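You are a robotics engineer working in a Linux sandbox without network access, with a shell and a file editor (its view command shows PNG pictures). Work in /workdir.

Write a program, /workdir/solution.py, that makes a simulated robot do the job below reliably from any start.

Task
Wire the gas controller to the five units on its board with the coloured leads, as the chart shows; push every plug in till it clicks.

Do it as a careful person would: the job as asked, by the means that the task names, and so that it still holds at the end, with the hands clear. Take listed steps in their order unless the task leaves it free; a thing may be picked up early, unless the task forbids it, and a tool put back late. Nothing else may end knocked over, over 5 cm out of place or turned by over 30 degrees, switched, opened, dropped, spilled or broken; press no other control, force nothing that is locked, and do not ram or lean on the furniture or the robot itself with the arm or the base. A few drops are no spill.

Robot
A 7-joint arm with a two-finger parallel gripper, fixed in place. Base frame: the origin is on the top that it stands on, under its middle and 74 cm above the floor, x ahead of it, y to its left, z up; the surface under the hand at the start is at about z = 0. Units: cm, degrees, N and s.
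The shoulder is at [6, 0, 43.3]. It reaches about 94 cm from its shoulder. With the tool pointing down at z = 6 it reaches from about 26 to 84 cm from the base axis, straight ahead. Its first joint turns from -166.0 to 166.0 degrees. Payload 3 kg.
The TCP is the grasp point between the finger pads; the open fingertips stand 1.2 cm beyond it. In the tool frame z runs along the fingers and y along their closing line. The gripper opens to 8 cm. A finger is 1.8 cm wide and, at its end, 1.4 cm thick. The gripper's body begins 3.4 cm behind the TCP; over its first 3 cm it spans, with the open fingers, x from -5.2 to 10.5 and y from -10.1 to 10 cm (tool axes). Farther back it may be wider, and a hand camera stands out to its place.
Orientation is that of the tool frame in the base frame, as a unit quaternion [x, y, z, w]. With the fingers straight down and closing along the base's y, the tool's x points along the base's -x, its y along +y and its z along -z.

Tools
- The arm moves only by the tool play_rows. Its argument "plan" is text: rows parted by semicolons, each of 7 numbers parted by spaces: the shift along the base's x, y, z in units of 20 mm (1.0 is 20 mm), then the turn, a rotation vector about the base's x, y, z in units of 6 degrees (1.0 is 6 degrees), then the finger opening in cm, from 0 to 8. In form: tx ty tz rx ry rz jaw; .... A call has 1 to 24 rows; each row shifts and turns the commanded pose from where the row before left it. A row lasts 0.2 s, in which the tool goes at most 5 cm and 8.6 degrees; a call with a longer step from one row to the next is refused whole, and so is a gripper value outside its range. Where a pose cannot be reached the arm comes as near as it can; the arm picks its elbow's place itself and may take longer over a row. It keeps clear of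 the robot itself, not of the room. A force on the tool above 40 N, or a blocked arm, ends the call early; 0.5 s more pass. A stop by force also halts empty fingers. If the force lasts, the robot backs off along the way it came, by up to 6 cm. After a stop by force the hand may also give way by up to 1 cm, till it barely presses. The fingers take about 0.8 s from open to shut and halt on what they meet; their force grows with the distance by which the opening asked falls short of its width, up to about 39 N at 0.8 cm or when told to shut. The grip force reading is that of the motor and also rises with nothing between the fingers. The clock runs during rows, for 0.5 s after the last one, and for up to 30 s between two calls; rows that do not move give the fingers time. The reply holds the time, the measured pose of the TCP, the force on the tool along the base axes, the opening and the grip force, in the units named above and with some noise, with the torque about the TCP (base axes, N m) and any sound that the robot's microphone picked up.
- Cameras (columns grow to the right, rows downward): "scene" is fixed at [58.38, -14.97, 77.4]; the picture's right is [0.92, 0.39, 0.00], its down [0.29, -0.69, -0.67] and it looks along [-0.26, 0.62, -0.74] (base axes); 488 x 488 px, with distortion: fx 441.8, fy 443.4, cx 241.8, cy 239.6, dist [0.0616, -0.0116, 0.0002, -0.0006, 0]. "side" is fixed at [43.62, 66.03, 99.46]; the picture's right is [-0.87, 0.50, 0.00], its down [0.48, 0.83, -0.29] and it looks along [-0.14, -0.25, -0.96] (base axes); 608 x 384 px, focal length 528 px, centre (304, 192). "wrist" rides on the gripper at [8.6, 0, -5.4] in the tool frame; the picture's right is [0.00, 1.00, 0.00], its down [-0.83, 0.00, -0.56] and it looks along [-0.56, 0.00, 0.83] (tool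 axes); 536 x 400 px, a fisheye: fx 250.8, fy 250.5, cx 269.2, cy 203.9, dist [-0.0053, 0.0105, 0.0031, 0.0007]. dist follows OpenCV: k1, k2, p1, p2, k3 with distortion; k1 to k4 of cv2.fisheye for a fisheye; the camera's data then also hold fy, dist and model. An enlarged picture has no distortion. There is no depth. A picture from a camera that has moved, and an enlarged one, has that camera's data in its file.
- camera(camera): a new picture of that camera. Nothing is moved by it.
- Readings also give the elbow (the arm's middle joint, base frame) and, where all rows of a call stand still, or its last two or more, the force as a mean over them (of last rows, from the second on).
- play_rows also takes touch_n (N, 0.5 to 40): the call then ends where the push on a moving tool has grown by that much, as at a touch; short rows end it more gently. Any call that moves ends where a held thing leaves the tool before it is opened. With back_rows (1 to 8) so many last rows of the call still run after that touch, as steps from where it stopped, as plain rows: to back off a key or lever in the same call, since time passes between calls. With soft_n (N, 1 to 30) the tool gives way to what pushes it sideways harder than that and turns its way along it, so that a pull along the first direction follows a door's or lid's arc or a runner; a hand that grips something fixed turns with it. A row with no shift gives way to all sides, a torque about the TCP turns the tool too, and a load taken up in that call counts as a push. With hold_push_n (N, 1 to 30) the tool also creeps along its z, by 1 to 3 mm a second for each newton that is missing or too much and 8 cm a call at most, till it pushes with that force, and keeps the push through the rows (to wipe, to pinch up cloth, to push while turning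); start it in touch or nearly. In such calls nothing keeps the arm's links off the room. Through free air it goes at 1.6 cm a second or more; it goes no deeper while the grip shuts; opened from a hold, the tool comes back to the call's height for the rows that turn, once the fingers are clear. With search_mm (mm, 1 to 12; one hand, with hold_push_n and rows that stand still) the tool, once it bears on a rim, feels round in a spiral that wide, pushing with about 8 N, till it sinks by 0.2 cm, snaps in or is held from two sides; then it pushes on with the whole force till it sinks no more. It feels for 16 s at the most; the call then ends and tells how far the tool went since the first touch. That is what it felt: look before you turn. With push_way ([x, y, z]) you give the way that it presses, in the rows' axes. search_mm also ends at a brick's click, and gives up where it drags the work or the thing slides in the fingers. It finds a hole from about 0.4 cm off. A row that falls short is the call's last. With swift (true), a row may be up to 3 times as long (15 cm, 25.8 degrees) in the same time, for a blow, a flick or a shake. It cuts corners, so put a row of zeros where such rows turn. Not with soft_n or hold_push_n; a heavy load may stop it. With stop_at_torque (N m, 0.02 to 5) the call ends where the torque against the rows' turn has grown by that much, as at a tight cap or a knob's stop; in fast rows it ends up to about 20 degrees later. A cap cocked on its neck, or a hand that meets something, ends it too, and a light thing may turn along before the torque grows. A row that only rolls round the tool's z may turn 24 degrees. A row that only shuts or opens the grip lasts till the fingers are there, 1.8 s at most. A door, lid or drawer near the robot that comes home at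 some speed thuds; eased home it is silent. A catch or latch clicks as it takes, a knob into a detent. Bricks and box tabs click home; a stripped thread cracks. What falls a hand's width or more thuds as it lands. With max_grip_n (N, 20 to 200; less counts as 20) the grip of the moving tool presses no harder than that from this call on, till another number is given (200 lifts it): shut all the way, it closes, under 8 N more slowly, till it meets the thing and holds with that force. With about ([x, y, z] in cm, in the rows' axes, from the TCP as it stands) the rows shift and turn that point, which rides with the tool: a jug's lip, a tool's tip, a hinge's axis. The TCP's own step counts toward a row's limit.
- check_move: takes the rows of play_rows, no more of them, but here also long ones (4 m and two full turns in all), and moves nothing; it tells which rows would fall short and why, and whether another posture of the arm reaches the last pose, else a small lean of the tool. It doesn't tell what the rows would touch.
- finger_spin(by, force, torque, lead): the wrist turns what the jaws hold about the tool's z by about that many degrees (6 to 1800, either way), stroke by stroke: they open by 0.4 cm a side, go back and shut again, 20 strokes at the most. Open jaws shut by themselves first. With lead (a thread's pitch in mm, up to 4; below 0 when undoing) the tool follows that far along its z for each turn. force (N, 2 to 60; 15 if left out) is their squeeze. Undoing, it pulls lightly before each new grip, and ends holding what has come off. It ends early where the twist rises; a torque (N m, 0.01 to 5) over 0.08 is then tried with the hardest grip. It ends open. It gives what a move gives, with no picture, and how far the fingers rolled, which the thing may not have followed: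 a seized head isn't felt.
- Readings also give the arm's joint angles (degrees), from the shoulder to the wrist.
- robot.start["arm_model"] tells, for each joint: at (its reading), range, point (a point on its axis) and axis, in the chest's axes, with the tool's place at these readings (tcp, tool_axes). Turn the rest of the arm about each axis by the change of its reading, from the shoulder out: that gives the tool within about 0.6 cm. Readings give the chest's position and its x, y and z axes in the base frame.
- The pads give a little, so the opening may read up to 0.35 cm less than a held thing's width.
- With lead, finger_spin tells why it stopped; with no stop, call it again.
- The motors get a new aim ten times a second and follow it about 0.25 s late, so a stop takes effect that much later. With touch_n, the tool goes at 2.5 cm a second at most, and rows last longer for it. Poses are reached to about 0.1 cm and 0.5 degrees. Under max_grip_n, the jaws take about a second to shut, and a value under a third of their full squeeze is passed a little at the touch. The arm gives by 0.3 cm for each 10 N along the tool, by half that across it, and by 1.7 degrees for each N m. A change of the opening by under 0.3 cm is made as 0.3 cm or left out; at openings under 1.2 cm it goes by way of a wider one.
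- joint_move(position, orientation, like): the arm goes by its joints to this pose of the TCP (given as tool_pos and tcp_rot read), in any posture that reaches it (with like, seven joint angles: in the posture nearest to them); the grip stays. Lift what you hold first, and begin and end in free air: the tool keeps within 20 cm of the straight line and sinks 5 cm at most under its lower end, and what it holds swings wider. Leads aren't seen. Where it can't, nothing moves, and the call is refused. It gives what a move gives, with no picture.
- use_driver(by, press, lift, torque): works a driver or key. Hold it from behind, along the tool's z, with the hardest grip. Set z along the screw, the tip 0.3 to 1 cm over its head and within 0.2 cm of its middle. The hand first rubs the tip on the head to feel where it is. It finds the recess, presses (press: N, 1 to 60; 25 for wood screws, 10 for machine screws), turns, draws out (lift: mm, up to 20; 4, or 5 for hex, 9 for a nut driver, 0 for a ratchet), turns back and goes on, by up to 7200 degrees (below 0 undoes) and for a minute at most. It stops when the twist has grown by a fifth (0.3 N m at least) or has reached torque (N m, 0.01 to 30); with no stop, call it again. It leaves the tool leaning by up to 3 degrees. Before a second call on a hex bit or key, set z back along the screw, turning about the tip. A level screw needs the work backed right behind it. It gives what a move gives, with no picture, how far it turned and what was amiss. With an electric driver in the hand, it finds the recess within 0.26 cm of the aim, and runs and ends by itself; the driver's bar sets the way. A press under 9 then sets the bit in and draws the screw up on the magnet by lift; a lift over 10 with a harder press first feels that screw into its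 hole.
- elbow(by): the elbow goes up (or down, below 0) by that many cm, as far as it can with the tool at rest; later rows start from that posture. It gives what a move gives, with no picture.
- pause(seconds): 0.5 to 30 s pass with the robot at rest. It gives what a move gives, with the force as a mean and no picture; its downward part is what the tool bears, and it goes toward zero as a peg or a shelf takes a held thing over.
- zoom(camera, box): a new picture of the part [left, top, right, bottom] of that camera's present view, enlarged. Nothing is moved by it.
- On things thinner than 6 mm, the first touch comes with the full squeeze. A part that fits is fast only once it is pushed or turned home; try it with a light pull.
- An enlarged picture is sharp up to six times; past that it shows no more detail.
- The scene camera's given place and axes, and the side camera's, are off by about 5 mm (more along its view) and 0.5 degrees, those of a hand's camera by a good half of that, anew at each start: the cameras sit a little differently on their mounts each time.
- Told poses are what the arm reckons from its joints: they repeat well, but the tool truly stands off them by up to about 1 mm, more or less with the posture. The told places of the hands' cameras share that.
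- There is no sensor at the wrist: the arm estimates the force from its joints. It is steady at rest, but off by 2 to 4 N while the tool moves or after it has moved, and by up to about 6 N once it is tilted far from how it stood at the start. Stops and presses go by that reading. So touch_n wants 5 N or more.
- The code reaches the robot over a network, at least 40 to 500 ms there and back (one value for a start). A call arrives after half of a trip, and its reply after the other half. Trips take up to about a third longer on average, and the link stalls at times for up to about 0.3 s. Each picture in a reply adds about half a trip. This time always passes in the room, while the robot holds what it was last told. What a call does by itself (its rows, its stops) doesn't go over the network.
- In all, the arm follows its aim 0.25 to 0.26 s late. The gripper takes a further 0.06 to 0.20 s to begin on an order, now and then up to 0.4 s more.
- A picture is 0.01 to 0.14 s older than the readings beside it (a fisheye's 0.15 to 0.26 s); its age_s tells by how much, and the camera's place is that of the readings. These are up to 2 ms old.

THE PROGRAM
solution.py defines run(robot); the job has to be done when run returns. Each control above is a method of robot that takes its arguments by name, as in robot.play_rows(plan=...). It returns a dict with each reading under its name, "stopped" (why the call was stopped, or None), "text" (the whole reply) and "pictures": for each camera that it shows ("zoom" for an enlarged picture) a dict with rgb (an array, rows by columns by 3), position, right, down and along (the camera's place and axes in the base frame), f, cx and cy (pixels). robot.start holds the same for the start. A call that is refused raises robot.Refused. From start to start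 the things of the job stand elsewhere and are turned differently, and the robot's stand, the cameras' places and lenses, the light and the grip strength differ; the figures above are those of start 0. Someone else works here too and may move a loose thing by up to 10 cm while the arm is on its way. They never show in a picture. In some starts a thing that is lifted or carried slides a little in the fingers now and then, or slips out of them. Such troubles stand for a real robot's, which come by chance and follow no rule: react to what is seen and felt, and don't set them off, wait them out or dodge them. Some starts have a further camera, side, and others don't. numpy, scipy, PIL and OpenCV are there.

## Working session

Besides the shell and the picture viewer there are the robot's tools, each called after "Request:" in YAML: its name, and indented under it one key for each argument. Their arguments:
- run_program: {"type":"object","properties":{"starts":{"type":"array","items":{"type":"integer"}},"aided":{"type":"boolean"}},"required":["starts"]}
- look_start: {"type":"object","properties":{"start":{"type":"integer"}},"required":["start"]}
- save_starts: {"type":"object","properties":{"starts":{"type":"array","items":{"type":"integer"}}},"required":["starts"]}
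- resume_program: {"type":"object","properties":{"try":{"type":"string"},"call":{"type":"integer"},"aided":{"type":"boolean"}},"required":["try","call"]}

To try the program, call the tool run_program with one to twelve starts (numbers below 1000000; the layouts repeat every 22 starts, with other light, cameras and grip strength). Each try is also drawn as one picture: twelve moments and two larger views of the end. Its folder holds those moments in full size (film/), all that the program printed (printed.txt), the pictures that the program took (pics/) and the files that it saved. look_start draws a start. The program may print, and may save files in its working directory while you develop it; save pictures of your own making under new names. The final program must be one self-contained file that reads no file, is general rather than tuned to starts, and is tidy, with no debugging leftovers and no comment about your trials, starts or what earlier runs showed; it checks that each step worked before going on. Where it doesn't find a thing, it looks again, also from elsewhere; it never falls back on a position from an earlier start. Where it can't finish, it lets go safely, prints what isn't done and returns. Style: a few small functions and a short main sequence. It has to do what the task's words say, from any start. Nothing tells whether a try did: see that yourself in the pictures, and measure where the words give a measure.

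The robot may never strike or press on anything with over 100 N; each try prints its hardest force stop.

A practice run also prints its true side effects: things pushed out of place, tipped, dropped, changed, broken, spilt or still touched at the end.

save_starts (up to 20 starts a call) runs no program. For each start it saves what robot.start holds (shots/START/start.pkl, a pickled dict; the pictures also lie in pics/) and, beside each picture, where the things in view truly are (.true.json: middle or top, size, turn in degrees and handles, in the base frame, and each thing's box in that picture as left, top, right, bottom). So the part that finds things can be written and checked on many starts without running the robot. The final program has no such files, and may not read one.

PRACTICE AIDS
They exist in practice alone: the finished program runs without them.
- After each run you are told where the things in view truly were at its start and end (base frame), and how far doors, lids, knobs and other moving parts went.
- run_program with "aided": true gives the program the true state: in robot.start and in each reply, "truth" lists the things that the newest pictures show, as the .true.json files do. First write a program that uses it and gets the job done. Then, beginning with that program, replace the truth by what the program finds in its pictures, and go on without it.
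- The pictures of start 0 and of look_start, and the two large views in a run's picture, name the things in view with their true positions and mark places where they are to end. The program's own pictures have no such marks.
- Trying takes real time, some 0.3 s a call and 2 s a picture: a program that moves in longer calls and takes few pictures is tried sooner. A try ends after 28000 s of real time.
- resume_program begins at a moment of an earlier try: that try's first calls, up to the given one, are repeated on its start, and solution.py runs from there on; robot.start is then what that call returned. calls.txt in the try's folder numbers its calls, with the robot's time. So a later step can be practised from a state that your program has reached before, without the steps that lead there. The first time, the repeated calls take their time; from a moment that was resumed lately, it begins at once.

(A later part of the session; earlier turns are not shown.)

View /workdir/v.png

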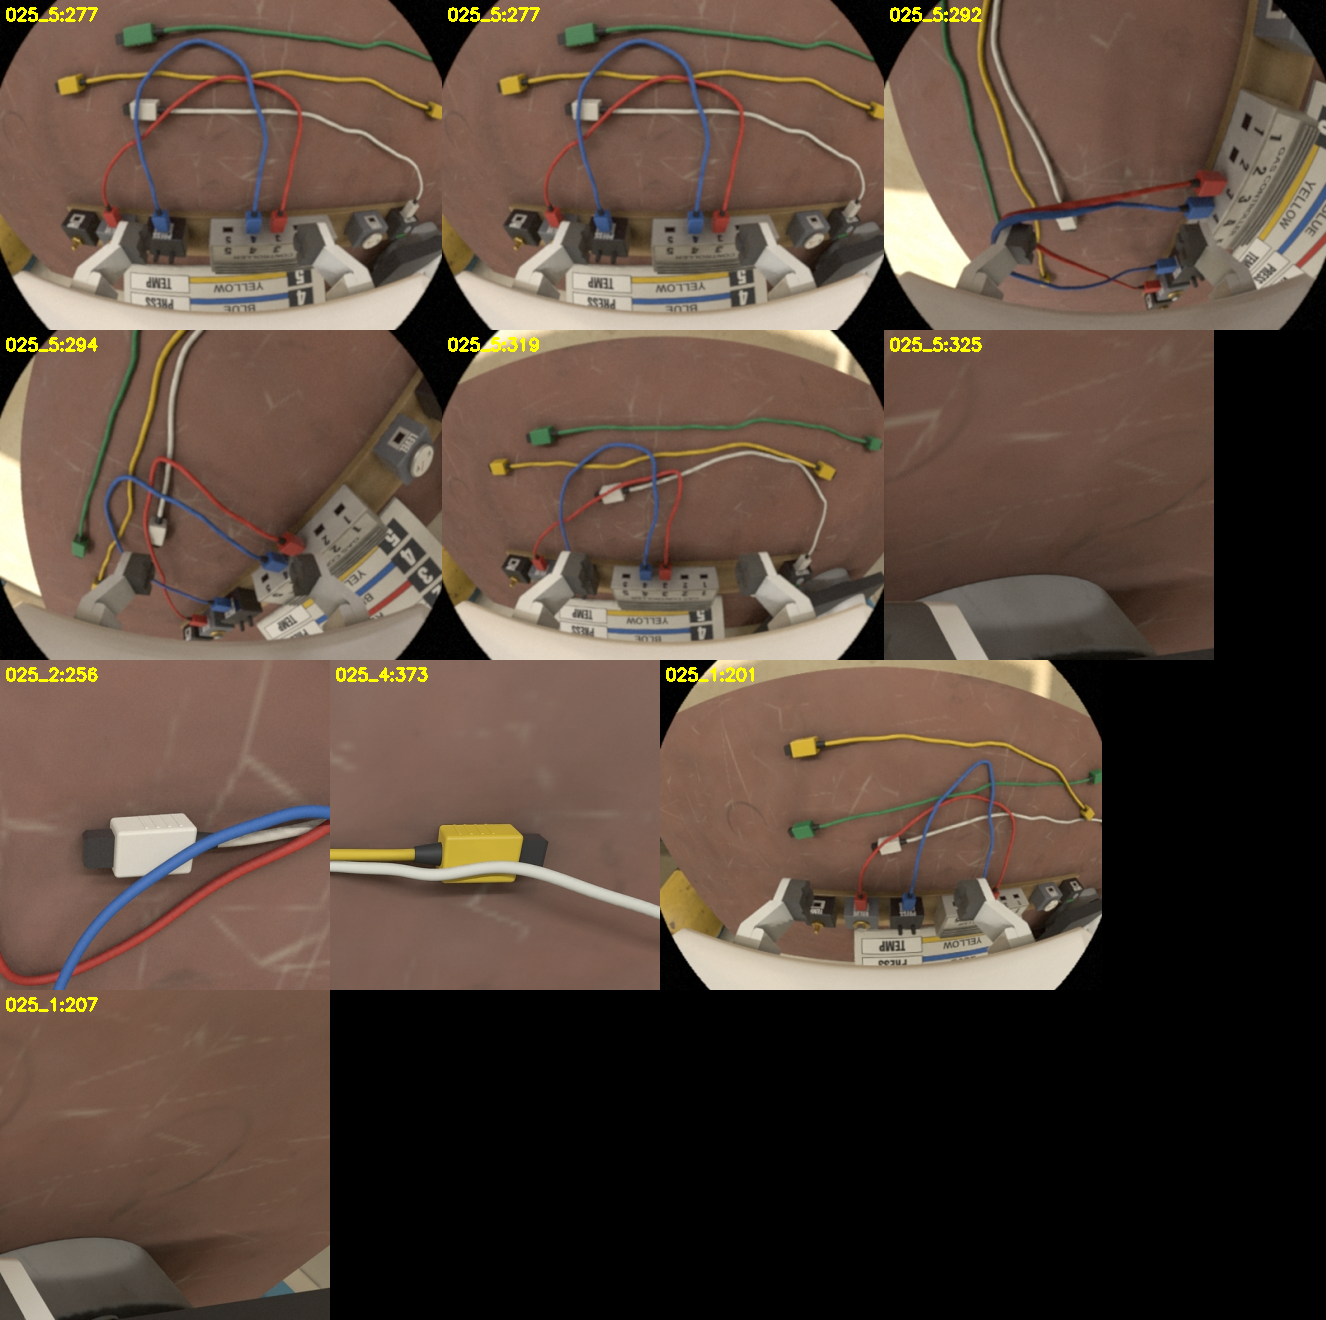

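```bash
cd /workdir && f(){ echo "## $1"; awk -v a=$2 -v b=$3 '$1>=a && $1<=b' runs/025_start$1/notes.txt | grep -v loose | sed 's/  */ /g' | cut -c1-125; }; f 1 261 340; f 4 159 218; f 0 976 1000;  f 7 134 175
```

```text
## 1
261 == white to -3 1
265 close white m0.85 err [ 0.15 0.03 -0. ] yaw 0.8 pitch -0.4/90 z0.8
270 ! row 10: TOUCH [-0.3, -1.5, 0.7] [32.1 57.7 2.2]
273 grasp [-75.41 0. 7.6 ] gap 1.8 [-2.4 -1.2 -0.1] cover 0.00 
278 hold white m0.79 [ 0.13 -0.04 -0.08] err [ 0.24 -0.08 -0.1 ] yaw 0.1 pitch 0.1/90 z10.6
283 ! row 6: TOUCH [2.9, -0.4, -2.8] [23.8 41.9 4.9]
284 push [ 0.75 -0.23 0.14] 0 [ 72. 37. -0. 137. 32. 10. -140.]
287 rock [ 0.74 -0.24 0.18] [16.2 -3.5 0.9] 0
289 rock [ 0.72 -0.27 0.22] [21.5 -0.3 -2.7] 0
290 rock [ 0.72 -0.27 0.22] [23.1 -0.3 -0.7] 0
292 rock [ 0.67 -0.25 0.31] [24.4 -1.9 -1.5] 0
297 hold white m0.71 [-0.04 -0.03 -0.08] err [ 0.28 -0.07 -0.15] yaw 0.1 pitch -0.2/88 z10.6
302 ! row 6: TOUCH [3.9, -1.8, -2.8] [23.8 41.9 5.1]
303 push [ 0.75 -0.3 0.34] 0 [ 70. 36. 2. 138. 31. 9. -140.]
305 rock [ 0.74 -0.32 0.37] [12. 0.6 0.1] 0
307 rock [ 0.68 -0.33 0.45] [22.8 0.4 0.9] 0
308 rock [ 0.68 -0.34 0.46] [22.6 0.7 -1.4] 0
310 rock [ 0.63 -0.33 0.58] [22.8 0.3 2. ] 0
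315 hold white m0.79 [-0.08 -0.02 -0.08] err [ 0.36 -0.07 -0.23] yaw 0.0 pitch -0.5/85 z10.6
320 ! row 5: TOUCH [2.7, -0.8, -2.7] [23.8 41.9 4.8]
321 push [ 0.11 -0.09 0.06] 0 [ 68. 37. 4. 137. 30. 8. -139.]
323 rock [ 0.06 -0.09 0.04] [13.7 -2.6 -3.2] 0
325 rock [-0.04 -0.09 -0.01] [20.2 1.3 -7. ] 0
327 rock [-0.12 -0.11 0.03] [19.7 0.1 -2.7] 0
329 rock [-0.61 -0.08 0.08] [17.9 -0.6 -2.7] 0
## 4
159 == red to 0 0
163 close red m1.00 err [-0.01 0.04 0.04] yaw -0.6 pitch 0.1/90 z0.8
170 grasp [258.45 -12. -12.14] gap 1.75 [-1.4 -1.3 0.3] cover 0.00 
175 hold red m0.95 [-0. -0.01 0.1 ] err [-0.07 -0.04 -0.05] yaw -0.8 pitch -0.4/90 z11.0
180 ! row 5: TOUCH [0.8, -3.1, -0.5] [ 50. -23.9 4.4]
181 push [1.19 0.28 0.47] 0 [ -4. 44. -20. 123. 57. 28. 19.]
186 hold red m0.97 [ 0.03 -0.01 -0.02] err [-0.02 0. -0.09] yaw -0.8 pitch -0.5/90 z11.0
191 ! row 5: TOUCH [-0.6, -2.6, 1.0] [ 49.9 -23.9 4.6]
192 push [1.37 0.5 0.49] 0 [ -5. 44. -20. 122. 54. 31. 19.]
197 hold red m0.96 [-0. 0.02 0.02] err [-0.07 0.05 -0.09] yaw -0.9 pitch -0.0/91 z11.1
202 ! row 6: TOUCH [-1.3, -3.6, 0.5] [ 50. -24. 4.2]
203 push [ 1.28 -0.21 -0.17] 0 [ -7. 44. -18. 123. 55. 28. 19.]
## 0
976 == white to -3 14
980 close white m0.84 err [0.06 0.05 0.05] yaw 13.0 pitch -19.7/70 z1.5
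988 grasp [165.03 0. -11.65] gap 1.71 [-1. -0.9 1. ] cover 0.00 
994 hold white m0.74 [ 0.11 -0.02 -0.48] err [ 0.25 -0.08 -0. ] yaw -1.0 pitch 0.1/97 z10.5
1000 push [0.68 0.01 0.17] 0 [ 68. 37. 2. 137. 29. 9. -139.]
## 7
134 == red to 0 0
138 close red m1.00 err [-0.03 -0.1 -0.05] yaw -0.7 pitch -0.6/90 z0.8
145 grasp [259.93 -7. -11.41] gap 1.74 [ 0.7 -0.3 2.7] cover 0.00 
150 hold red m0.95 [0. 0.02 0.04] err [-0. -0.06 -0.18] yaw -0.0 pitch -0.6/91 z11.1
155 ! row 5: TOUCH [-0.5, -3.6, -0.9] [ 50. -23.9 4.4]
156 push [ 1.07 -0.48 0.14] 0 [ -8. 43. -16. 124. 53. 27. 19.]
161 hold red m0.97 [-0.04 -0.01 -0.02] err [-0.04 -0.01 -0.17] yaw 0.5 pitch -0.2/91 z11.2
166 ! row 5: TOUCH [-0.5, 0.2, 0.2] [ 49.9 -23.8 4.6]
167 push [ 0.02 -0.15 -0.14] 1 [ -9. 43. -14. 125. 54. 26. 20.]
169 rock [ 0.02 -0.17 -0.12] [ 0.7 -13.7 -2.1] 1
```

```bash
cd /workdir && cat mk.sh && wc -l src/* && cat src/00_head.py src/10_geo.py src/20_hand.py src/30_area.py
```

```text
cd /workdir; (cat src/*; echo; echo 'def note(*a,**k): print(*a)') > lib.py; cat src/* $1 dev.py > solution.py; python -m py_compile solution.py
   28 src/00_head.py
   40 src/10_geo.py
  139 src/20_hand.py
   31 src/30_area.py
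   70 src/35_board.py
  122 src/40_plugs.py
   41 src/45_chart.py
   62 src/50_room.py
  167 src/55_look.py
  247 src/60_act.py
   63 src/70_main.py
 1010 total
"""Wire the gas controller to its five units as the chart shows.

Lengths are in cm and angles in degrees. A pose is a pair (position, rotation matrix).
"""
import itertools
from collections import Counter, namedtuple

import cv2
import numpy as np
from scipy import ndimage
from scipy.optimize import least_squares, linear_sum_assignment
from scipy.spatial.transform import Rotation

UP = np.array([0.0, 0.0, 1.0])
BOARD_TOP, UNIT_TOP = 1.2, 5.2
CAMERA_AXES = ('right', 'down', 'along')
SOCKET_Z, SOCKET_SIZE, PORT_PITCH = 3.4, np.array([1.29, 0.9]), 3.2
BODY, NOSE, BOOT = ((0, 0, 0), (1.4, 0.9, 0.8)), ((1.93, 0, 0), (0.53, 0.6, 0.4)), ((-2.9, 0, 0), (1.5, 0.4, 0.4))
COLOURS = ('green', 'white', 'red', 'blue', 'yellow')
ON_TABLE, ANYWHERE = (1, 1, 0.1, 3, 3, 20), (1, 1, 1, 15, 15, 20)
IN_FINGERS, IN_SOCKET = (0.4, 0.1, 0.25, 0.5, 1.5, 0.5), (0.5, 0.1, 0.03, 0.5, 1, 1)
FITTING_TOPS = (5.6, 6.1, 7.0, 6.4, 7.6)
SOCKET_VIEWS = ((6, 0, 11, 0, 10), (6, -22, 11, 0, 10), (7, -12, 13, -40, 0), (7, 12, 13, 35, 0), (6, 23, 11, 0, 10), (0, 0, 16, 0, -10))
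HOME_DEPTH, PAD_MIDDLE, TRAVEL_Z, LEAD_LENGTH = 1.45, 0.5, 12.0, 45.0
FLAT_GAP, SIDE_GAP, SNAG_N = 1.72, 1.52, 12

Plug = namedtuple('Plug', 'colour place axes')
Grasp = namedtuple('Grasp', 'position angles jaw')


# ---------------------------------------------------------------- geometry

def turn(axis, degrees):
    return Rotation.from_euler(axis, degrees, degrees=True).as_matrix()


def heading(v):
    return np.degrees(np.arctan2(v[1], v[0]))


def wrap(degrees):
    return (degrees + 180.0) % 360.0 - 180.0


def grid(*axes):
    return np.stack(np.meshgrid(*axes, indexing='ij'), -1).astype(float)


def project(pic, points):
    """Pixels (column, row) of base-frame points in a picture."""
    c = (np.asarray(points, float) - pic['position']) @ np.array([pic['right'], pic['down'], pic['along']]).T
    if pic.get('model') == 'fisheye':
        r = np.hypot(c[..., 0], c[..., 1]) + 1e-9
        t = np.arctan2(r, c[..., 2])
        scale = t * np.polyval([*pic['dist'][::-1], 1], t * t) / r
    else:
        scale = 1 / np.maximum(c[..., 2], 1e-3)
        if pic.get('model'):
            r2 = np.minimum((c[..., 0] ** 2 + c[..., 1] ** 2) * scale ** 2, 1.0)
            scale = scale * (1 + pic['dist'][0] * r2 + pic['dist'][1] * r2 ** 2)
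    return c[..., :2] * scale[..., None] * [pic['f'], pic.get('fy', pic['f'])] + [pic['cx'], pic['cy']]


def sample(pic, points, image=None):
    """What the picture shows at a 2-D array of points; zero outside it."""
    uv = np.clip(project(pic, points), -9, 9999).astype(np.float32)
    image = pic['rgb'] if image is None else image
    return cv2.remap(image.astype(np.float32), uv[..., 0], uv[..., 1], cv2.INTER_LINEAR)


# ---------------------------------------------------------------- the hand

def tool_rotation(angles):
    """Fingers down, camera side toward yaw; roll lifts the side left of that, lean lowers the camera side."""
    return Rotation.from_euler('ZXY', angles, degrees=True).as_matrix() * [1, -1, -1]


def tool_angles(rotation):
    return Rotation.from_matrix(rotation * [1, -1, -1]).as_euler('ZXY', degrees=True)


class Hand:
    """The robot, with its commanded pose, its last readings and its corrected hand camera."""

    def __init__(self, robot):
        self.robot, self.now, self.jaw, self.snaps, self.pops = robot, robot.start, 8.0, 0, 0
        self.lens = robot.start['pictures']['wrist']
        position, rotation = self.pose()
        self.mount = rotation.T @ (self.lens['position'] - position)
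        self.mount_axes = np.array([self.lens[k] for k in CAMERA_AXES]) @ rotation
        self.mount_error = np.zeros(6)
        self.shoulder = np.array(robot.start['arm_model']['point'][0])
        self.wrist_middle = np.mean(robot.start['arm_model']['range'][6])
        self.accept_pose()

    def pose(self):
        return np.array(self.now['tool_pos'], float), Rotation.from_quat(self.now['tcp_rot']).as_matrix()

    def force(self):
        return np.array(self.now['ft_force'], float)

    def accept_pose(self):
        self.position, rotation = self.pose()
        self.angles = tool_angles(rotation)

    def bearing(self, position):
        return heading(position - self.shoulder)

    def wrist_angle(self, position, yaw, near=0.0):
        """How far the last joint stands from the middle of its range at a pose, if the arm isn't twisted."""
        return near + wrap(self.bearing(position) - yaw + 180 - self.wrist_middle - near)

    def rows(self, poses, step, turn_step):
        """Rows that lead through the poses (position, angles), and the angles that they end at."""
        rows, here, now = [], self.position, self.angles
        wrist = self.wrist_angle(here, now[0], self.now['joint angles'][6] - self.wrist_middle)
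        for position, angles in poses:
            position, angles = np.array(position, float), np.array(angles, float)
            swing = wrap(angles[0] - now[0])
            wrist += wrap(self.bearing(position) - self.bearing(here)) - swing
            long_way = 360 * np.sign(wrist) * (abs(wrist) > 195 and abs(swing) > 10)
            wrist, angles[0] = wrist - long_way, now[0] + swing + long_way
            n = int(np.ceil(max(1, np.linalg.norm(position - here) / step, np.linalg.norm(angles - now) / turn_step)))
            path = [tool_rotation(a) for a in np.linspace(now, angles, n + 1)]
            rows += [self.row((position - here) / n, Rotation.from_matrix(b @ a.T).as_rotvec(degrees=True))
                     for a, b in zip(path, path[1:])]
            here, now = position, angles
        return rows, now

    def row(self, shift=(0, 0, 0), twist=(0, 0, 0)):
        return ' '.join('%.4f' % v for v in [*np.divide(shift, 2), *np.divide(twist, 6), self.jaw])

    def still(self, count):
        return [self.row()] * count

    def play(self, rows, **options):
        self.now = self.robot.play_rows(plan='; '.join(rows), **options)
        self.snaps += 'snap' in self.now['text']
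        self.pops += 'pop' in self.now['text']
        return not self.now['stopped'] and 'out of reach' not in self.now['text']

    def can_reach(self, *poses):
        return 'fall short' not in self.robot.check_move(plan='; '.join(self.rows(poses, 30, 30)[0]))['text']

    def go(self, position, angles=None, step=4.0, turn_step=7.5, **options):
        """Move in a straight line. False if the arm was stopped or fell short."""
        position = np.array(position, float)
        rows, angles = self.rows([(position, self.angles if angles is None else angles)], step, turn_step)
        rows += self.still(2)
        if not all(self.play(part, **options) for part in np.array_split(rows, -(-len(rows) // 24))):
            self.accept_pose()
            return False
        self.position, self.angles = position, angles
        return True

    def settle(self, position, angles):
        """Go to a pose in free air, and take out what is left of the error."""
        if not self.go(position, angles):
            return False
        self.accept_pose()
        return self.go(position, angles)

    def rise(self, z=TRAVEL_Z, **options):
        return self.go([*self.position[:2], max(z, self.position[2])], **options)

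    def untwist(self, position, angles):
        """Bring the arm back to its plain posture if it has wound itself up; the pose must be in free air."""
        if max(abs(self.now['joint angles'][k]) for k in (2, 4)) > 85:
            note('untwist', np.round(self.now['joint angles']))
            self.rise(position[2])
            like = [self.bearing(position), 0, 0, 125, 0, 45, self.wrist_middle + self.wrist_angle(position, angles[0])]
            orientation = Rotation.from_matrix(tool_rotation(angles)).as_quat()
            self.now = self.robot.joint_move(position=position.tolist(), orientation=orientation.tolist(), like=[*map(float, like)])
            self.accept_pose()
            note('   ->', np.round(self.now['joint angles']))

    def gap(self):
        return self.now['finger_gap']

    def grip(self, jaw):
        self.jaw = jaw
        self.play(self.still(4))
        return self.gap()

    def camera_at(self, pose, error):
        shifted = Rotation.from_rotvec(error[3:], degrees=True).apply(self.mount_axes) @ pose[1].T
        return dict(zip(CAMERA_AXES, shifted), position=pose[0] + pose[1] @ (self.mount + error[:3]))

    def corrected(self, pic, error=None):
        """The picture with the camera's place put right by the measured error of its mount."""
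        error = self.mount_error if error is None else error
        told, rotation = pic['told'], pic['pose'][1]
        twist = Rotation.from_rotvec(rotation @ error[3:], degrees=True)
        axes = {k: twist.apply(told[k]) for k in CAMERA_AXES}
        return {**pic, **axes, 'position': told['position'] + rotation @ error[:3]}

    def look(self, at=None, reach=None):
        """A hand-camera picture: the whole view, or enlarged to so many cm around a point."""
        if at is None:
            pic = self.robot.camera(camera='wrist')['pictures']['wrist']
        else:
            view = {**self.lens, **self.camera_at(self.pose(), self.mount_error)}
            half = float(np.clip(view['f'] * np.arctan(reach / np.linalg.norm(at - view['position'])), 45, 150))
            middle = np.clip(project(view, at), half, np.array(view['rgb'].shape[1::-1]) - half)
            box = [int(v) for v in (*(middle - half), *(middle + half))]
            pic = self.robot.zoom(camera='wrist', box=box)['pictures']['zoom']
        return self.corrected({**pic, 'told': pic, 'pose': self.pose()})


def board_guesses(pics):
    """Likely poses of the board, best first, from its outline and colours in the fixed cameras."""
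    span, near = np.arange(-100.0, 101), grid(np.arange(-40, 41), np.arange(-40, 41))
    maps = np.zeros((4, len(span), len(span)), np.float32)
    for pic in pics:
        r, g, b = np.log(cv2.blur(pic['rgb'], (3, 3)) + 8.0).transpose(2, 0, 1)
        red = (r - g > 0.2) & (r - g > 1.3 * (g - b))
        if not red.any():
            continue
        wood = (g - b > 0.35) & (r - g > 0.18) & ~red
        grey, light = (abs(r - g) < 0.2) & (abs(g - b) < 0.3), g - np.median(g[red])
        for k, (mask, z) in enumerate([(red, 0), (wood, BOARD_TOP), (grey & (light > 0.2), UNIT_TOP), (light < -0.2, UNIT_TOP)]):
            maps[k] += sample(pic, grid(span, span, [z])[:, :, 0], mask)
    guesses = []
    for yaw in range(-180, 180, 4):
        u, v = (near @ turn('z', yaw)[:2, :2]).transpose(2, 0, 1)
        board = (u > -10) & (u < 0) & (abs(v - 2) < 32)
        front = (u > 1) & (u < 20) & (abs(v - 2) < 34)
        box = board & (u > -8) & (abs(v) < 8)
        units = board & (u > -4) & (abs(v) > 12)
        kernels = [front / front.sum() - board / board.sum(), 2 * board / board.sum(), box / box.sum(), units / units.sum()]
        score = sum(cv2.filter2D(m, -1, k, borderType=cv2.BORDER_CONSTANT) for m, k in zip(maps, kernels))
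        i, j = np.unravel_index(score.argmax(), score.shape)
        guesses.append((score[i, j], np.array([span[i], span[j], 0.0]), yaw))
    best = []
    for _, origin, yaw in sorted(guesses, key=lambda g: -g[0]):
        if all(np.linalg.norm(origin - o) > 12 or abs(wrap(yaw - y)) > 20 for o, y in best):
            best.append((origin, yaw))
    return best[:3]
```

```bash
cd /workdir && cat src/35_board.py src/40_plugs.py
```

```text
class Board:
    """Frame at the foot of the middle port: x out of the sockets, y along them, z up."""

    def __init__(self, origin, yaw):
        self.origin, self.yaw, self.axes = np.array(origin, float), yaw, turn('z', yaw)
        self.ports, self.units = [], []

    def to_base(self, points):
        return self.origin + np.asarray(points, float) @ self.axes.T

    def from_base(self, points):
        return (points - self.origin) @ self.axes

    def socket(self, y):
        return self.to_base([0, y, SOCKET_Z])


def socket_pixels(pic, board):
    """Pixels and rough board places of the socket-sized dark rectangles with a pale border."""
    cell = 0.03
    middle = board.from_base(pic['position'] + 20 * pic['along'])[1]
    face = board.to_base(grid([0], np.arange(middle - 18, middle + 18, cell), np.arange(-1, 9, cell))[0])
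    grey = cv2.GaussianBlur(sample(pic, face).mean(2), (0, 0), 1.5)
    dark = grey < 0.55 * ndimage.maximum_filter(grey, int(1.5 / cell))
    labels, _ = ndimage.label(ndimage.binary_opening(dark, iterations=2))
    found = []
    for k, box in enumerate(ndimage.find_objects(labels), 1):
        blob = ndimage.binary_fill_holes(labels[box] == k)
        spread = np.argwhere(blob).std(0) * cell * 12 ** 0.5
        if np.abs(np.log(spread / SOCKET_SIZE + 1e-6)).max() > 0.25 or blob.sum() * cell ** 2 < 0.97 * spread.prod():
            continue
        point = face[box][blob].mean(0)
        ray = point - pic['position']
        found.append((project(pic, point), board.from_base(point + ray * (SOCKET_Z - point[2]) / ray[2])))
    return found


def fit_board(hand, pics, board):
    """Fit the row of sockets and the hand camera's mounting error to the pictures. None if they don't show it."""
    seen = [(pic, pixel, place) for pic in pics for pixel, place in socket_pixels(hand.corrected(pic), board)]
    seen = sorted((s for s in seen if abs(s[2][0]) < 4), key=lambda s: s[2][1])
    if len(seen) < 10:
        return None
    places = np.array([s[2] for s in seen])
    which = np.r_[0, np.cumsum(np.diff(places[:, 1]) > 1.6)]
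    if which[-1] != 9:
        return None

    def moved(p):
        return Board(board.to_base([p[6], 0, 0]), board.yaw + p[7])

    def misfit(p):
        errors = [(project(hand.corrected(pic, p[:6]), moved(p).socket(p[8 + k])) - pixel) * 20 / pic['f'] / 0.04
                  for (pic, pixel, _), k in zip(seen, which)]
        return np.r_[np.ravel(errors), p[:3] / 0.25, p[3:6] / 0.25]

    fit = least_squares(misfit, np.r_[np.zeros(8), [places[which == k, 1].mean() for k in range(10)]], loss='soft_l1')
    row = fit.x[8:]
    first = np.argmin([row[k + 4] - row[k] for k in range(6)])
    if abs(row[first + 4] - row[first] - 4 * PORT_PITCH) > 0.4 or np.median(abs(fit.fun)) > 2:
        return None
    hand.mount_error = fit.x[:6]
    ports = row[first:first + 5]
    board = Board(moved(fit.x).to_base([0, ports.mean(), 0]), board.yaw + fit.x[7])
    board.ports = list(PORT_PITCH * np.arange(-2, 3))
    board.units = [y - ports.mean() for y in row if y not in ports]
    board.dbg = fit, np.bincount(which)
    return board


# ---------------------------------------------------------------- the leads

def table_colour(pics):
    logs = np.concatenate([np.log(pic['rgb'][::3, ::3].reshape(-1, 3) + 6.0) for pic in pics])
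    r, g, b = logs.T
    return np.median(logs[(r - g > 0.15) & (r - g > 1.3 * (g - b)) & (r - g < 0.8)], 0)


def paint(pic, table):
    """Add maps to the picture: how much each pixel looks like each colour, like any lead and like black (0 to 1)."""
    r, g, b = (np.log(cv2.GaussianBlur(pic['rgb'].astype(np.float32), (0, 0), 0.5 + pic['f'] / 2000) + 6) - table).transpose(2, 0, 1)
    warm, sallow, light = r - g, g - b, (r + g + b) / 3
    tests = {'green': [(-warm - 0.35) / 0.4, (sallow + 0.2) / 0.25],
             'blue': [(-warm - 0.2) / 0.35, (-sallow - 0.2) / 0.3],
             'red': [(warm - 0.15) / 0.35, (0.6 - sallow) / 0.3],
             'yellow': [(sallow - 0.35) / 0.35, (warm + 0.6) / 0.2],
             'white': [(-warm - 0.06) / 0.18, (light + 0.35) / 0.7, (warm + 0.6) / 0.15, (0.35 - abs(sallow)) / 0.15],
             'black': [(-light - 0.1) / 0.4, (-warm - 0.02) / 0.15, (warm + 0.6) / 0.15, (0.4 - abs(sallow)) / 0.15]}
    maps = {name: np.clip(np.min(t, 0), 0, 1).astype(np.float32) for name, t in tests.items()}
    return {**pic, **maps, 'lead': np.max([maps[colour] for colour in COLOURS], 0)}


def hidden(eye, points, box):
    """Whether a box (middle, half sizes) lies between the eye and each point."""
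    with np.errstate(divide='ignore', invalid='ignore'):
        cuts = np.array([(np.add(box[0], sign * np.array(box[1])) - eye) / (points - eye) for sign in (-1, 1)])
    enter, leave = cuts.min(0).max(-1), cuts.max(0).min(-1)
    return (enter < leave) & (enter < 1) & (leave > 0)


def outline(pic, pose, part, rounding, others):
    """Visible points on the outline of a part of the plug, and the outward directions there."""
    corners = grid(*[(-h, h) for h in np.array(part[1]) - rounding]).reshape(-1, 3)
    eye = (pic['position'] - pose[0]) @ pose[1]
    pixels = project(pic, pose[0] + (corners + part[0]) @ pose[1].T).astype(np.float32)
    ring = corners[cv2.convexHull(pixels, returnPoints=False).ravel()]
    points, normals = [], []
    for a, b in zip(ring, np.roll(ring, 1, 0)):
        out = np.cross(b - a, a + part[0] - eye)
        out *= np.sign(out @ a) / np.linalg.norm(out)
        for t in np.linspace(0.04, 0.96, int(3 + 6 * np.linalg.norm(b - a))):
            points.append(part[0] + a + t * (b - a) + rounding * out)
            normals.append(out)
    points, normals = np.array(points), np.array(normals)
    free = ~np.any([hidden(eye, points, (c, np.add(half, 0.06))) for c, half in others], 0)
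    return points[free], normals[free]


def find_edges(pic, colour, pose, reach):
    """For each outline point: it, its outward direction, the nearest edge in the picture and that edge's strength."""
    steps, found = np.linspace(-reach, reach, 41), []
    for name, part, rounding, others in ((colour, BODY, 0.12, [NOSE, BOOT]), ('black', NOSE, 0.05, [BODY])):
        points, normals = outline(pic, pose, part, rounding, others)
        if len(points):
            normals = normals @ pose[1].T
            rays = (pose[0] + points @ pose[1].T)[:, None] + steps[:, None] * normals[:, None]
            drop = -ndimage.gaussian_filter1d(sample(pic, rays, pic[name]), 1 + 0.6 / reach, order=1, mode='nearest')
            best = (drop * np.exp(-(steps / reach) ** 2)).argmax(1)
            strength = np.clip(np.maximum(drop, 0).sum(1) * 2, 0, 1) * (abs(steps[best]) < 0.9 * reach)
            found.append((points, normals, rays[np.arange(len(best)), best], strength))
    return found


def fit_plug(pics, colour, pose, slack):
    """The plug's pose from its outline, and the share of the outline that fits.

    slack: the likely shifts along and turns about the plug's own axes (x is toward its nose).
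    """
    def moved(p):
        shift, twist = np.split(p * slack, 2)
        return pose[0] + pose[1] @ shift, pose[1] @ Rotation.from_rotvec(twist, degrees=True).as_matrix()

    def gaps(p):
        place, axes = moved(p)
        return ((place + points @ axes.T - edges) * normals).sum(1)

    def misfit(p):
        d, scale = gaps(p) * strength, reach / 4
        return np.r_[np.sign(d) * np.sqrt(np.log1p((d / scale) ** 2)) * scale / 0.08, p]

    p = np.zeros(6)
    for reach in (0.6, 0.45, 0.3, 0.2, 0.13):
        found = [part for pic in pics for part in find_edges(pic, colour, moved(p), reach)]
        points, normals, edges, strength = (np.concatenate(x) for x in zip(*found))
        p = least_squares(misfit, p, method='lm').x
    fit_plug.dbg = points, normals, gaps(p), strength
    return moved(p), np.mean((strength > 0.5) & (abs(gaps(p)) < 0.08))


def plug_evidence(pic, colour, places, yaws):
    """How well a plug lying at each place with its nose toward each yaw explains the picture."""
    def seen(name, *axes):
        spots = grid(*axes).reshape(-1, 3)
        points = places[:, None, None] + np.array([spots @ turn('z', yaw).T for yaw in yaws])
        return sample(pic, points.reshape(-1, len(spots), 3), pic[name]).reshape(len(places), len(yaws), -1)

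    own, any_lead = (seen(name, [-1.1, -0.4, 0.4, 1.1], [-0.7, 0, 0.7], [0.75, 0]).mean(2) for name in (colour, 'lead'))
    body = own + np.minimum(0.7 * (any_lead - own), 0.3)
    beside = seen(colour, [-1, 0, 1], [-1.3, 1.3], [-0.4, 0.6]).mean(2)
    ends = seen('black', [-1.8, 1.7, 2.1], [-0.2, 0.2], [0.3]).mean(2) + seen('black', [2.0], [-0.45, 0.45], [0.3]).mean(2)
    cord = seen(colour, [-2.6, -3.2], np.arange(-0.6, 0.7, 0.2), [-0.1])
    ahead = seen(colour, [2.6, 3.2], np.arange(-0.6, 0.7, 0.2), [-0.1])
    return body * (2 - beside + 0.5 * ends + 0.5 * (cord.max(2) - ahead.max(2))) / 2.5


def spot_plugs(pic, colour, area):
    """Plugs of a colour on the table within a grid of points: (evidence, plug), best first."""
    cell = np.linalg.norm(area[0, 1] - area[0, 0])
    small, wide = (ndimage.uniform_filter(sample(pic, area, pic[colour]), int(size / cell) | 1) for size in (1.7, 5))
    fill = ndimage.gaussian_filter(small - wide, 0.4 / cell)
    peaks = np.argwhere((fill == ndimage.maximum_filter(fill, int(2.5 / cell))) & (fill > 0.25))
    yaws, found = np.arange(0, 360, 10), []
    for peak in sorted(map(tuple, peaks), key=lambda peak: -fill[peak])[:6]:
        places = area[peak] + grid(*[np.arange(-0.6, 0.7, 0.2)] * 2, [0]).reshape(-1, 3)
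        score = plug_evidence(pic, colour, places, yaws)
        i, j = np.unravel_index(score.argmax(), score.shape)
        if score[i, j] > 0.5:
            pose, match = fit_plug([pic], colour, (places[i], turn('z', yaws[j])), ON_TABLE)
            found.append((score[i, j] * match, Plug(colour, *pose)))
    return sorted(found, key=lambda f: -f[0])
```

```bash
cd /workdir && cat src/45_chart.py src/50_room.py src/55_look.py
```

```text
# ---------------------------------------------------------------- the chart

def unit_label(pics, board, y):
    """The name printed over a unit's socket, upright and cut to size."""
    pic = min(pics, key=lambda pic: abs(board.from_base(pic['position'])[1] - y))
    face = grid([0], y + np.arange(-70, 70) * 0.03, np.arange(5.3, 4.3, -0.03))[0].transpose(1, 0, 2)
    grey = sample(pic, board.to_base(face)).mean(2)
    columns = np.flatnonzero((grey > (np.percentile(grey, 25) + np.percentile(grey, 97)) / 2).mean(0) > 0.2)
    return grey[:, max(columns[0] - 5, 0):columns[-1] + 6]


def read_chart(pic, labels, board):
    """For each lead colour, the places along the board of its two sockets. None if the chart isn't readable."""
    flat = grid([0], np.arange(-32, 38, 0.1), np.arange(18, -18, -0.1))[0].transpose(1, 0, 2)
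    sheet = board.to_base(flat @ turn('y', -25).T + [-25, 0, 13])
    ink, words = np.indices(sheet.shape[:2], np.float32).sum(0) % 2 * 4 - sample(pic, sheet).mean(2), []
    for label, y in zip(labels, board.units):
        matches = []
        for size, stretch in itertools.product(np.geomspace(0.4, 1.1, 16), (0.85, 1, 1.15)):
            word = cv2.resize(label, None, fx=size * stretch, fy=size, interpolation=cv2.INTER_AREA)
            _, score, _, corner = cv2.minMaxLoc(cv2.matchTemplate(ink, word, cv2.TM_CCOEFF_NORMED))
            matches.append((score, corner[1] + word.shape[0] // 2, corner[0] + word.shape[1] // 2, y))
        words.append(max(matches))
    scores, rows, columns, units = np.array(sorted(words, key=lambda w: w[1])).T
    pitch = np.diff(rows).mean()
    read_chart.dbg = scores, rows, columns
    if scores.min() < 0.55 or np.ptp(np.diff(rows)) > 0.4 * pitch or np.ptp(columns) > 1.5 * pitch:
        return None
    share = np.full((5, 5), 0.05)
    for k, colour in enumerate(COLOURS):
        if colour != 'white':
            bars = sample(pic, sheet, pic[colour])
            share[:, k] = [cv2.getRectSubPix(bars, (int(pitch), int(0.8 * pitch)), (c - 2.5 * pitch, r + 0.1 * pitch)).mean()
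                           for r, c in zip(rows, columns)]
    order = linear_sum_assignment(-share)[1]
    if any(share[row].argmax() != k for row, k in enumerate(order)):
        return None
    read_chart.dbg += share.max(1),
    return {COLOURS[k]: sorted([port, unit]) for k, port, unit in zip(order, board.ports, units)}


# ---------------------------------------------------------------- room for the hand

def fixed_blocks(board):
    """What the hand must keep off, as rows of (x, y, yaw, half length, half width, top)."""
    blocks = [(-5, 2, 5, 32, BOARD_TOP), (-4, 0, 4, 8.6, UNIT_TOP), (-6, 0, 2.2, 8.6, 6.9)]
    for y, top in zip(board.units, FITTING_TOPS):
        blocks += [(-2.2, y, 2.2, 2.8, UNIT_TOP), (-2.5, y, *((1.0, 1.6) if top > 6.2 else (2.0, 2.0)), top)]
    stand = (0, 4.8, 0, 14.3, 17.2, 10.2)
    return [(*board.to_base([x, y, 0])[:2], board.yaw, *rest) for x, y, *rest in blocks] + [stand]


def plug_block(plug):
    return (*(plug.place + 0.2 * plug.axes[:, 0])[:2], heading(plug.axes[:, 0]), 2.2, 0.9, plug.place[2] + 0.85)


def clearance(grasp, blocks):
    """The least distance of the hand's underside from the table and the blocks, in cm; below 0 where it is in them."""
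    finger = grid([-0.9, 0, 0.9], [0, 0.5, 1], np.linspace(1.2, -3.4, 8))
    finger[..., 1] = grasp.jaw / 2 + finger[..., 1] * (1.15 + 0.3 * (1.2 - finger[..., 2]))
    palm = grid(np.linspace(-2.5, 2.5, 6), np.linspace(-10.2, 10.2, 28), [-3.2])
    camera = grid(np.linspace(-5.3, 10.6, 20), np.linspace(-3, 3, 7), [-3.2])
    points = np.concatenate([part.reshape(-1, 3) for part in (finger, finger * [1, -1, 1], palm, camera)])
    x, y, z = (grasp.position + points @ tool_rotation(grasp.angles).T).T[:, :, None]
    bx, by, yaw, length, width, top = np.array(blocks).T
    along = ((x - bx) + 1j * (y - by)) * np.exp(-1j * np.radians(yaw))
    return min(z.min(), np.max([abs(along.real) - length, abs(along.imag) - width, z - top], 0).min())


def grasp_at(point, angles, jaw):
    """The grasp that has the middle of the finger pads at a point."""
    return Grasp(point - PAD_MIDDLE * tool_rotation(angles)[:, 2], np.array(angles, float), jaw)


def grasps_along(point, direction, rolls, twists, lifts, jaw):
    """Ways to take a thing that lies along a direction, with the camera behind it or ahead: (awkwardness, grasp)."""
    pitch = np.degrees(np.arcsin(direction[2]))
    for side, leans in ((-1, (8, 0, 15, 21, -12)), (1, (-12, -22, 0, -32, 10))):
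        for lean, roll, twist, lift in itertools.product(leans, rolls, twists, lifts):
            angles = (heading(side * direction) + twist, roll, lean - side * pitch)
            cost = abs(lean - leans[0]) / 8 + abs(roll) / 5 + abs(twist) / 6 + lift / 0.15
            yield cost, grasp_at(point + lift * UP, angles, jaw(twist))


def held_pose(plug, grasp):
    """The plug's pose in the tool frame, once the pads have squared it up."""
    rotation = tool_rotation(grasp.angles)
    nose = rotation.T @ plug.axes[:, 0] * [1, 0, 1]
    nose /= np.linalg.norm(nose)
    left = np.array([0, -np.sign(nose[0]), 0])
    return rotation.T @ (plug.place - grasp.position) * [1, 0, 1], np.array([nose, left, np.cross(nose, left)]).T


def plug_at_home(board, colour, y):
    return Plug(colour, board.to_base([HOME_DEPTH, y, SOCKET_Z]), turn('z', board.yaw + 180))


def tool_for(plug, held):
    """The grasp that puts a plug, held at that pose in the tool frame, at its pose."""
    rotation = plug.axes @ held[1].T
    return Grasp(plug.place - rotation @ held[0], tool_angles(rotation), 1.8)


# ---------------------------------------------------------------- looking

class Bench:
    """What is known of the work: the board, the wiring asked for and the plugs."""

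    def __init__(self, hand, board, table, wiring):
        self.hand, self.board, self.table, self.wiring = hand, board, table, wiring
        self.filled, self.loose, self.room, self.side_error = {}, [], None, 0.0
        self.spots = board.to_base(grid(np.arange(-2, 35, 0.25), np.arange(-48, 46, 0.25), [0.8])[:, :, 0])

    def empty_sockets(self, colour):
        return [y for y in self.wiring[colour] if y not in self.filled]

    def blocks(self):
        return fixed_blocks(self.board) + [plug_block(plug) for plug in [*self.filled.values(), *self.loose]]

    def look(self, at=None, reach=None):
        return paint(self.hand.look(at, reach), self.table)

    def hover(self, x, y, z):
        """Take the hand over a board place, as near as it reaches; near the stand it leans in, to spare the wrist."""
        hand = self.hand
        inward = hand.shoulder - self.board.to_base([x, y, 0])
        reach = np.linalg.norm(inward)
        position = hand.shoulder - inward * np.clip(reach, 30, 73) / reach + z * UP
        ahead, left, _ = inward @ self.board.axes / reach * np.clip(50 - 0.85 * (reach + z), 0, 16)
        hand.go(position, (self.board.yaw, left, -ahead))


def find_board(hand, fixed_pics):
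    """The board, measured with the hand camera, and the labels of its units. None if it isn't found."""
    for origin, yaw in board_guesses(fixed_pics):
        board, pics = Board(origin, yaw), []
        hand.rise(36)
        hand.go(board.to_base([12, 0, 36]), (yaw, 0, 0))
        for x, y, z, swing, lean in SOCKET_VIEWS:
            hand.go(board.to_base([x, y + x * np.tan(np.radians(swing)), z]), (yaw + swing, 0, lean))
            pics.append(hand.look(board.socket(y), 11.5))
            if len(pics) == 1 and len(socket_pixels(pics[0], board)) < 3:
                break
        board = fit_board(hand, pics, board)
        board = board and fit_board(hand, pics, board)
        if board:
            square_on = [hand.corrected(pic) for pic, view in zip(pics, SOCKET_VIEWS) if view[3:] == (0, 10)]
            return board, [unit_label(square_on, board, y) for y in board.units]
    return None


def study_bench(hand):
    """Find the board and read the chart, from new places where a look fails. None if that can't be done."""
    pics = hand.robot.start['pictures']
    for y in (4, 12, -4):
        found = find_board(hand, [pic for name, pic in pics.items() if name != 'wrist'])
        if found:
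            board, labels = found
            hand.go(board.to_base([22, y, 18]), (board.yaw, 0, 0))
            table = table_colour([hand.look()])
            hand.go(board.to_base([14, y, 26]), (board.yaw, 0, 48))
            wiring = read_chart(paint(hand.look(board.to_base([-24, y, 13]), 27), table), labels, board)
            if wiring:
                return Bench(hand, board, table, wiring)
        hand.go(hand.position + [0, 0, 45 - hand.position[2]])
        pics = {name: hand.robot.camera(camera=name)['pictures'][name] for name in pics if name != 'wrist'}
    return None


def is_filled(bench, plug, eye):
    """Whether what was taken for a loose plug is one that sits in its socket."""
    ray = (plug.place - eye) / np.linalg.norm(plug.place - eye)
    return any(np.linalg.norm(np.cross(home.place - eye, ray)) < 1.5
               for home in bench.filled.values() if home.colour == plug.colour)


def survey(bench, shift=0):
    """Look over the table for the loose plugs and for the room between the leads."""
    hand, board, found = bench.hand, bench.board, []
    along = board.from_base(bench.spots[0])[:, 1]
    stops = np.array([-22, 0, 22]) + shift
    clutter = np.zeros(bench.spots.shape[:2])
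    hand.jaw = 8
    hand.rise()
    hand.untwist(board.to_base([22, -6, 32]), (board.yaw, 0, 0))
    for y in sorted(stops, key=lambda y: abs(y - board.from_base(hand.position)[1] * 9)):
        bench.hover(20, y, 17)
        pic = bench.look()
        farther = abs(along - y) - abs(along - stops[:, None]).min(0)
        clutter[:, farther == 0] = sample(pic, bench.spots[:, farther == 0] - 0.5 * UP, pic['lead'])
        for colour in filter(bench.empty_sockets, COLOURS):
            found += [f for f in spot_plugs(pic, colour, bench.spots[:, farther < 10])
                      if f[0] > 0.25 and not is_filled(bench, f[1], pic['position'])]
    bench.room, bench.loose = ndimage.distance_transform_edt(clutter < 0.5) * 0.25, []
    for _, plug in sorted(found, key=lambda f: -f[0]):
        same = [other for other in bench.loose if other.colour == plug.colour]
        if len(same) < len(bench.empty_sockets(plug.colour)) and all(np.linalg.norm(other.place - plug.place) > 3 for other in same):
            bench.loose.append(plug)


def is_covered(pic, plug):
    """Whether another lead is seen in front of the plug's top."""
    top = plug.place + grid(np.arange(-1.2, 0.9, 0.1), np.arange(-0.7, 0.8, 0.1), [0.8])[:, :, 0] @ plug.axes.T
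    is_covered.dbg = np.mean(sample(pic, top, pic['lead'] - pic[plug.colour]) > 0.5)
    return np.mean(sample(pic, top, pic['lead'] - pic[plug.colour]) > 0.5) > 0.05


def look_closely(bench, plug):
    """The plug as two near views show it (None if it isn't there), and whether another lead lies over it."""
    (x, y, _), pics = bench.board.from_base(plug.place), []
    for side in (-4.5, 4.5):
        bench.hover(max(x - 3, 10), np.clip(y, -26, 24) + side, TRAVEL_Z)
        pics.append(bench.look(plug.place, 5.5))
    area = [*plug.place[:2], 0.8] + grid(*[np.arange(-4, 4, 0.2)] * 2, [0])[:, :, 0]
    guesses = [found for pic in pics for _, found in spot_plugs(pic, plug.colour, area)[:1]]
    fits = [fit_plug(pics, plug.colour, guess[1:], ANYWHERE) for guess in guesses]
    pose, match = max(fits, key=lambda fit: fit[1], default=(None, 0))
    look_closely.dbg = pics, match
    if match < 0.4:
        return None, False
    plug = Plug(plug.colour, *pose)
    return plug, all(is_covered(pic, plug) for pic in pics)


def look_in_socket(bench, home):
    """The plug that should sit in a socket, as it is seen there. None if it is seen from neither side."""
    y = bench.board.from_base(home.place)[1]
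    for side in (3, -5):
        bench.hover(6, np.clip(y, -24, 24) + side, TRAVEL_Z + 1)
        pose, match = fit_plug([bench.look(home.place, 4)], home.colour, home[1:], IN_SOCKET)
        note('socket', home.colour, 'm%.2f' % match, (pose[0] - home.place) @ bench.board.axes)
        if match > 0.3:
            return Plug(home.colour, *pose)
    return None


def trace_cord(pic, plug):
    """Points along the plug's cord, 1 cm apart from its boot on, each with the cord's direction there."""
    point, way, found = plug.place - 1.9 * plug.axes[:, 0], heading(-plug.axes[:, 0]), []
    for step in range(36):
        ways = way + np.arange(-32, 33, 4)
        rays = np.stack([np.cos(np.radians(ways)), np.sin(np.radians(ways)), 0 * ways], 1)
        level = np.array([*point[:2], max(0.25, plug.place[2] - 0.1 * step)])
        seen = sample(pic, level + rays[:, None] * np.arange(0.8, 2.6, 0.1)[:, None], pic[plug.colour]).mean(1)
        best = ndimage.gaussian_filter1d(seen, 1.0).argmax()
        if seen[best] < 0.25:
            break
        found.append((level, rays[best]))
        point, way = level + rays[best], ways[best]
    return found


def in_hand(hand, colour, held):
    """The plug that is held at that pose in the tool frame."""
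    position, rotation = hand.pose()
    return Plug(colour, position + rotation @ held[0], rotation @ held[1])


def measure_hold(bench, colour, held):
    """The pose of the held plug in the tool frame. None if the fingers don't hold it properly."""
    hand, guess = bench.hand, in_hand(bench.hand, colour, held)
    if not -0.1 < hand.gap() - FLAT_GAP < 0.2:
        return None
    pose, match = fit_plug([bench.look(guess.place, 2.8)], colour, guess[1:], IN_FINGERS)
    note('hold', colour, 'm%.2f' % match, (pose[0] - guess.place) @ guess.axes, err=Plug(colour, *pose))
    if match < 0.5:
        return None
    return held_pose(Plug(colour, *pose), Grasp(hand.pose()[0], tool_angles(hand.pose()[1]), 0))
```

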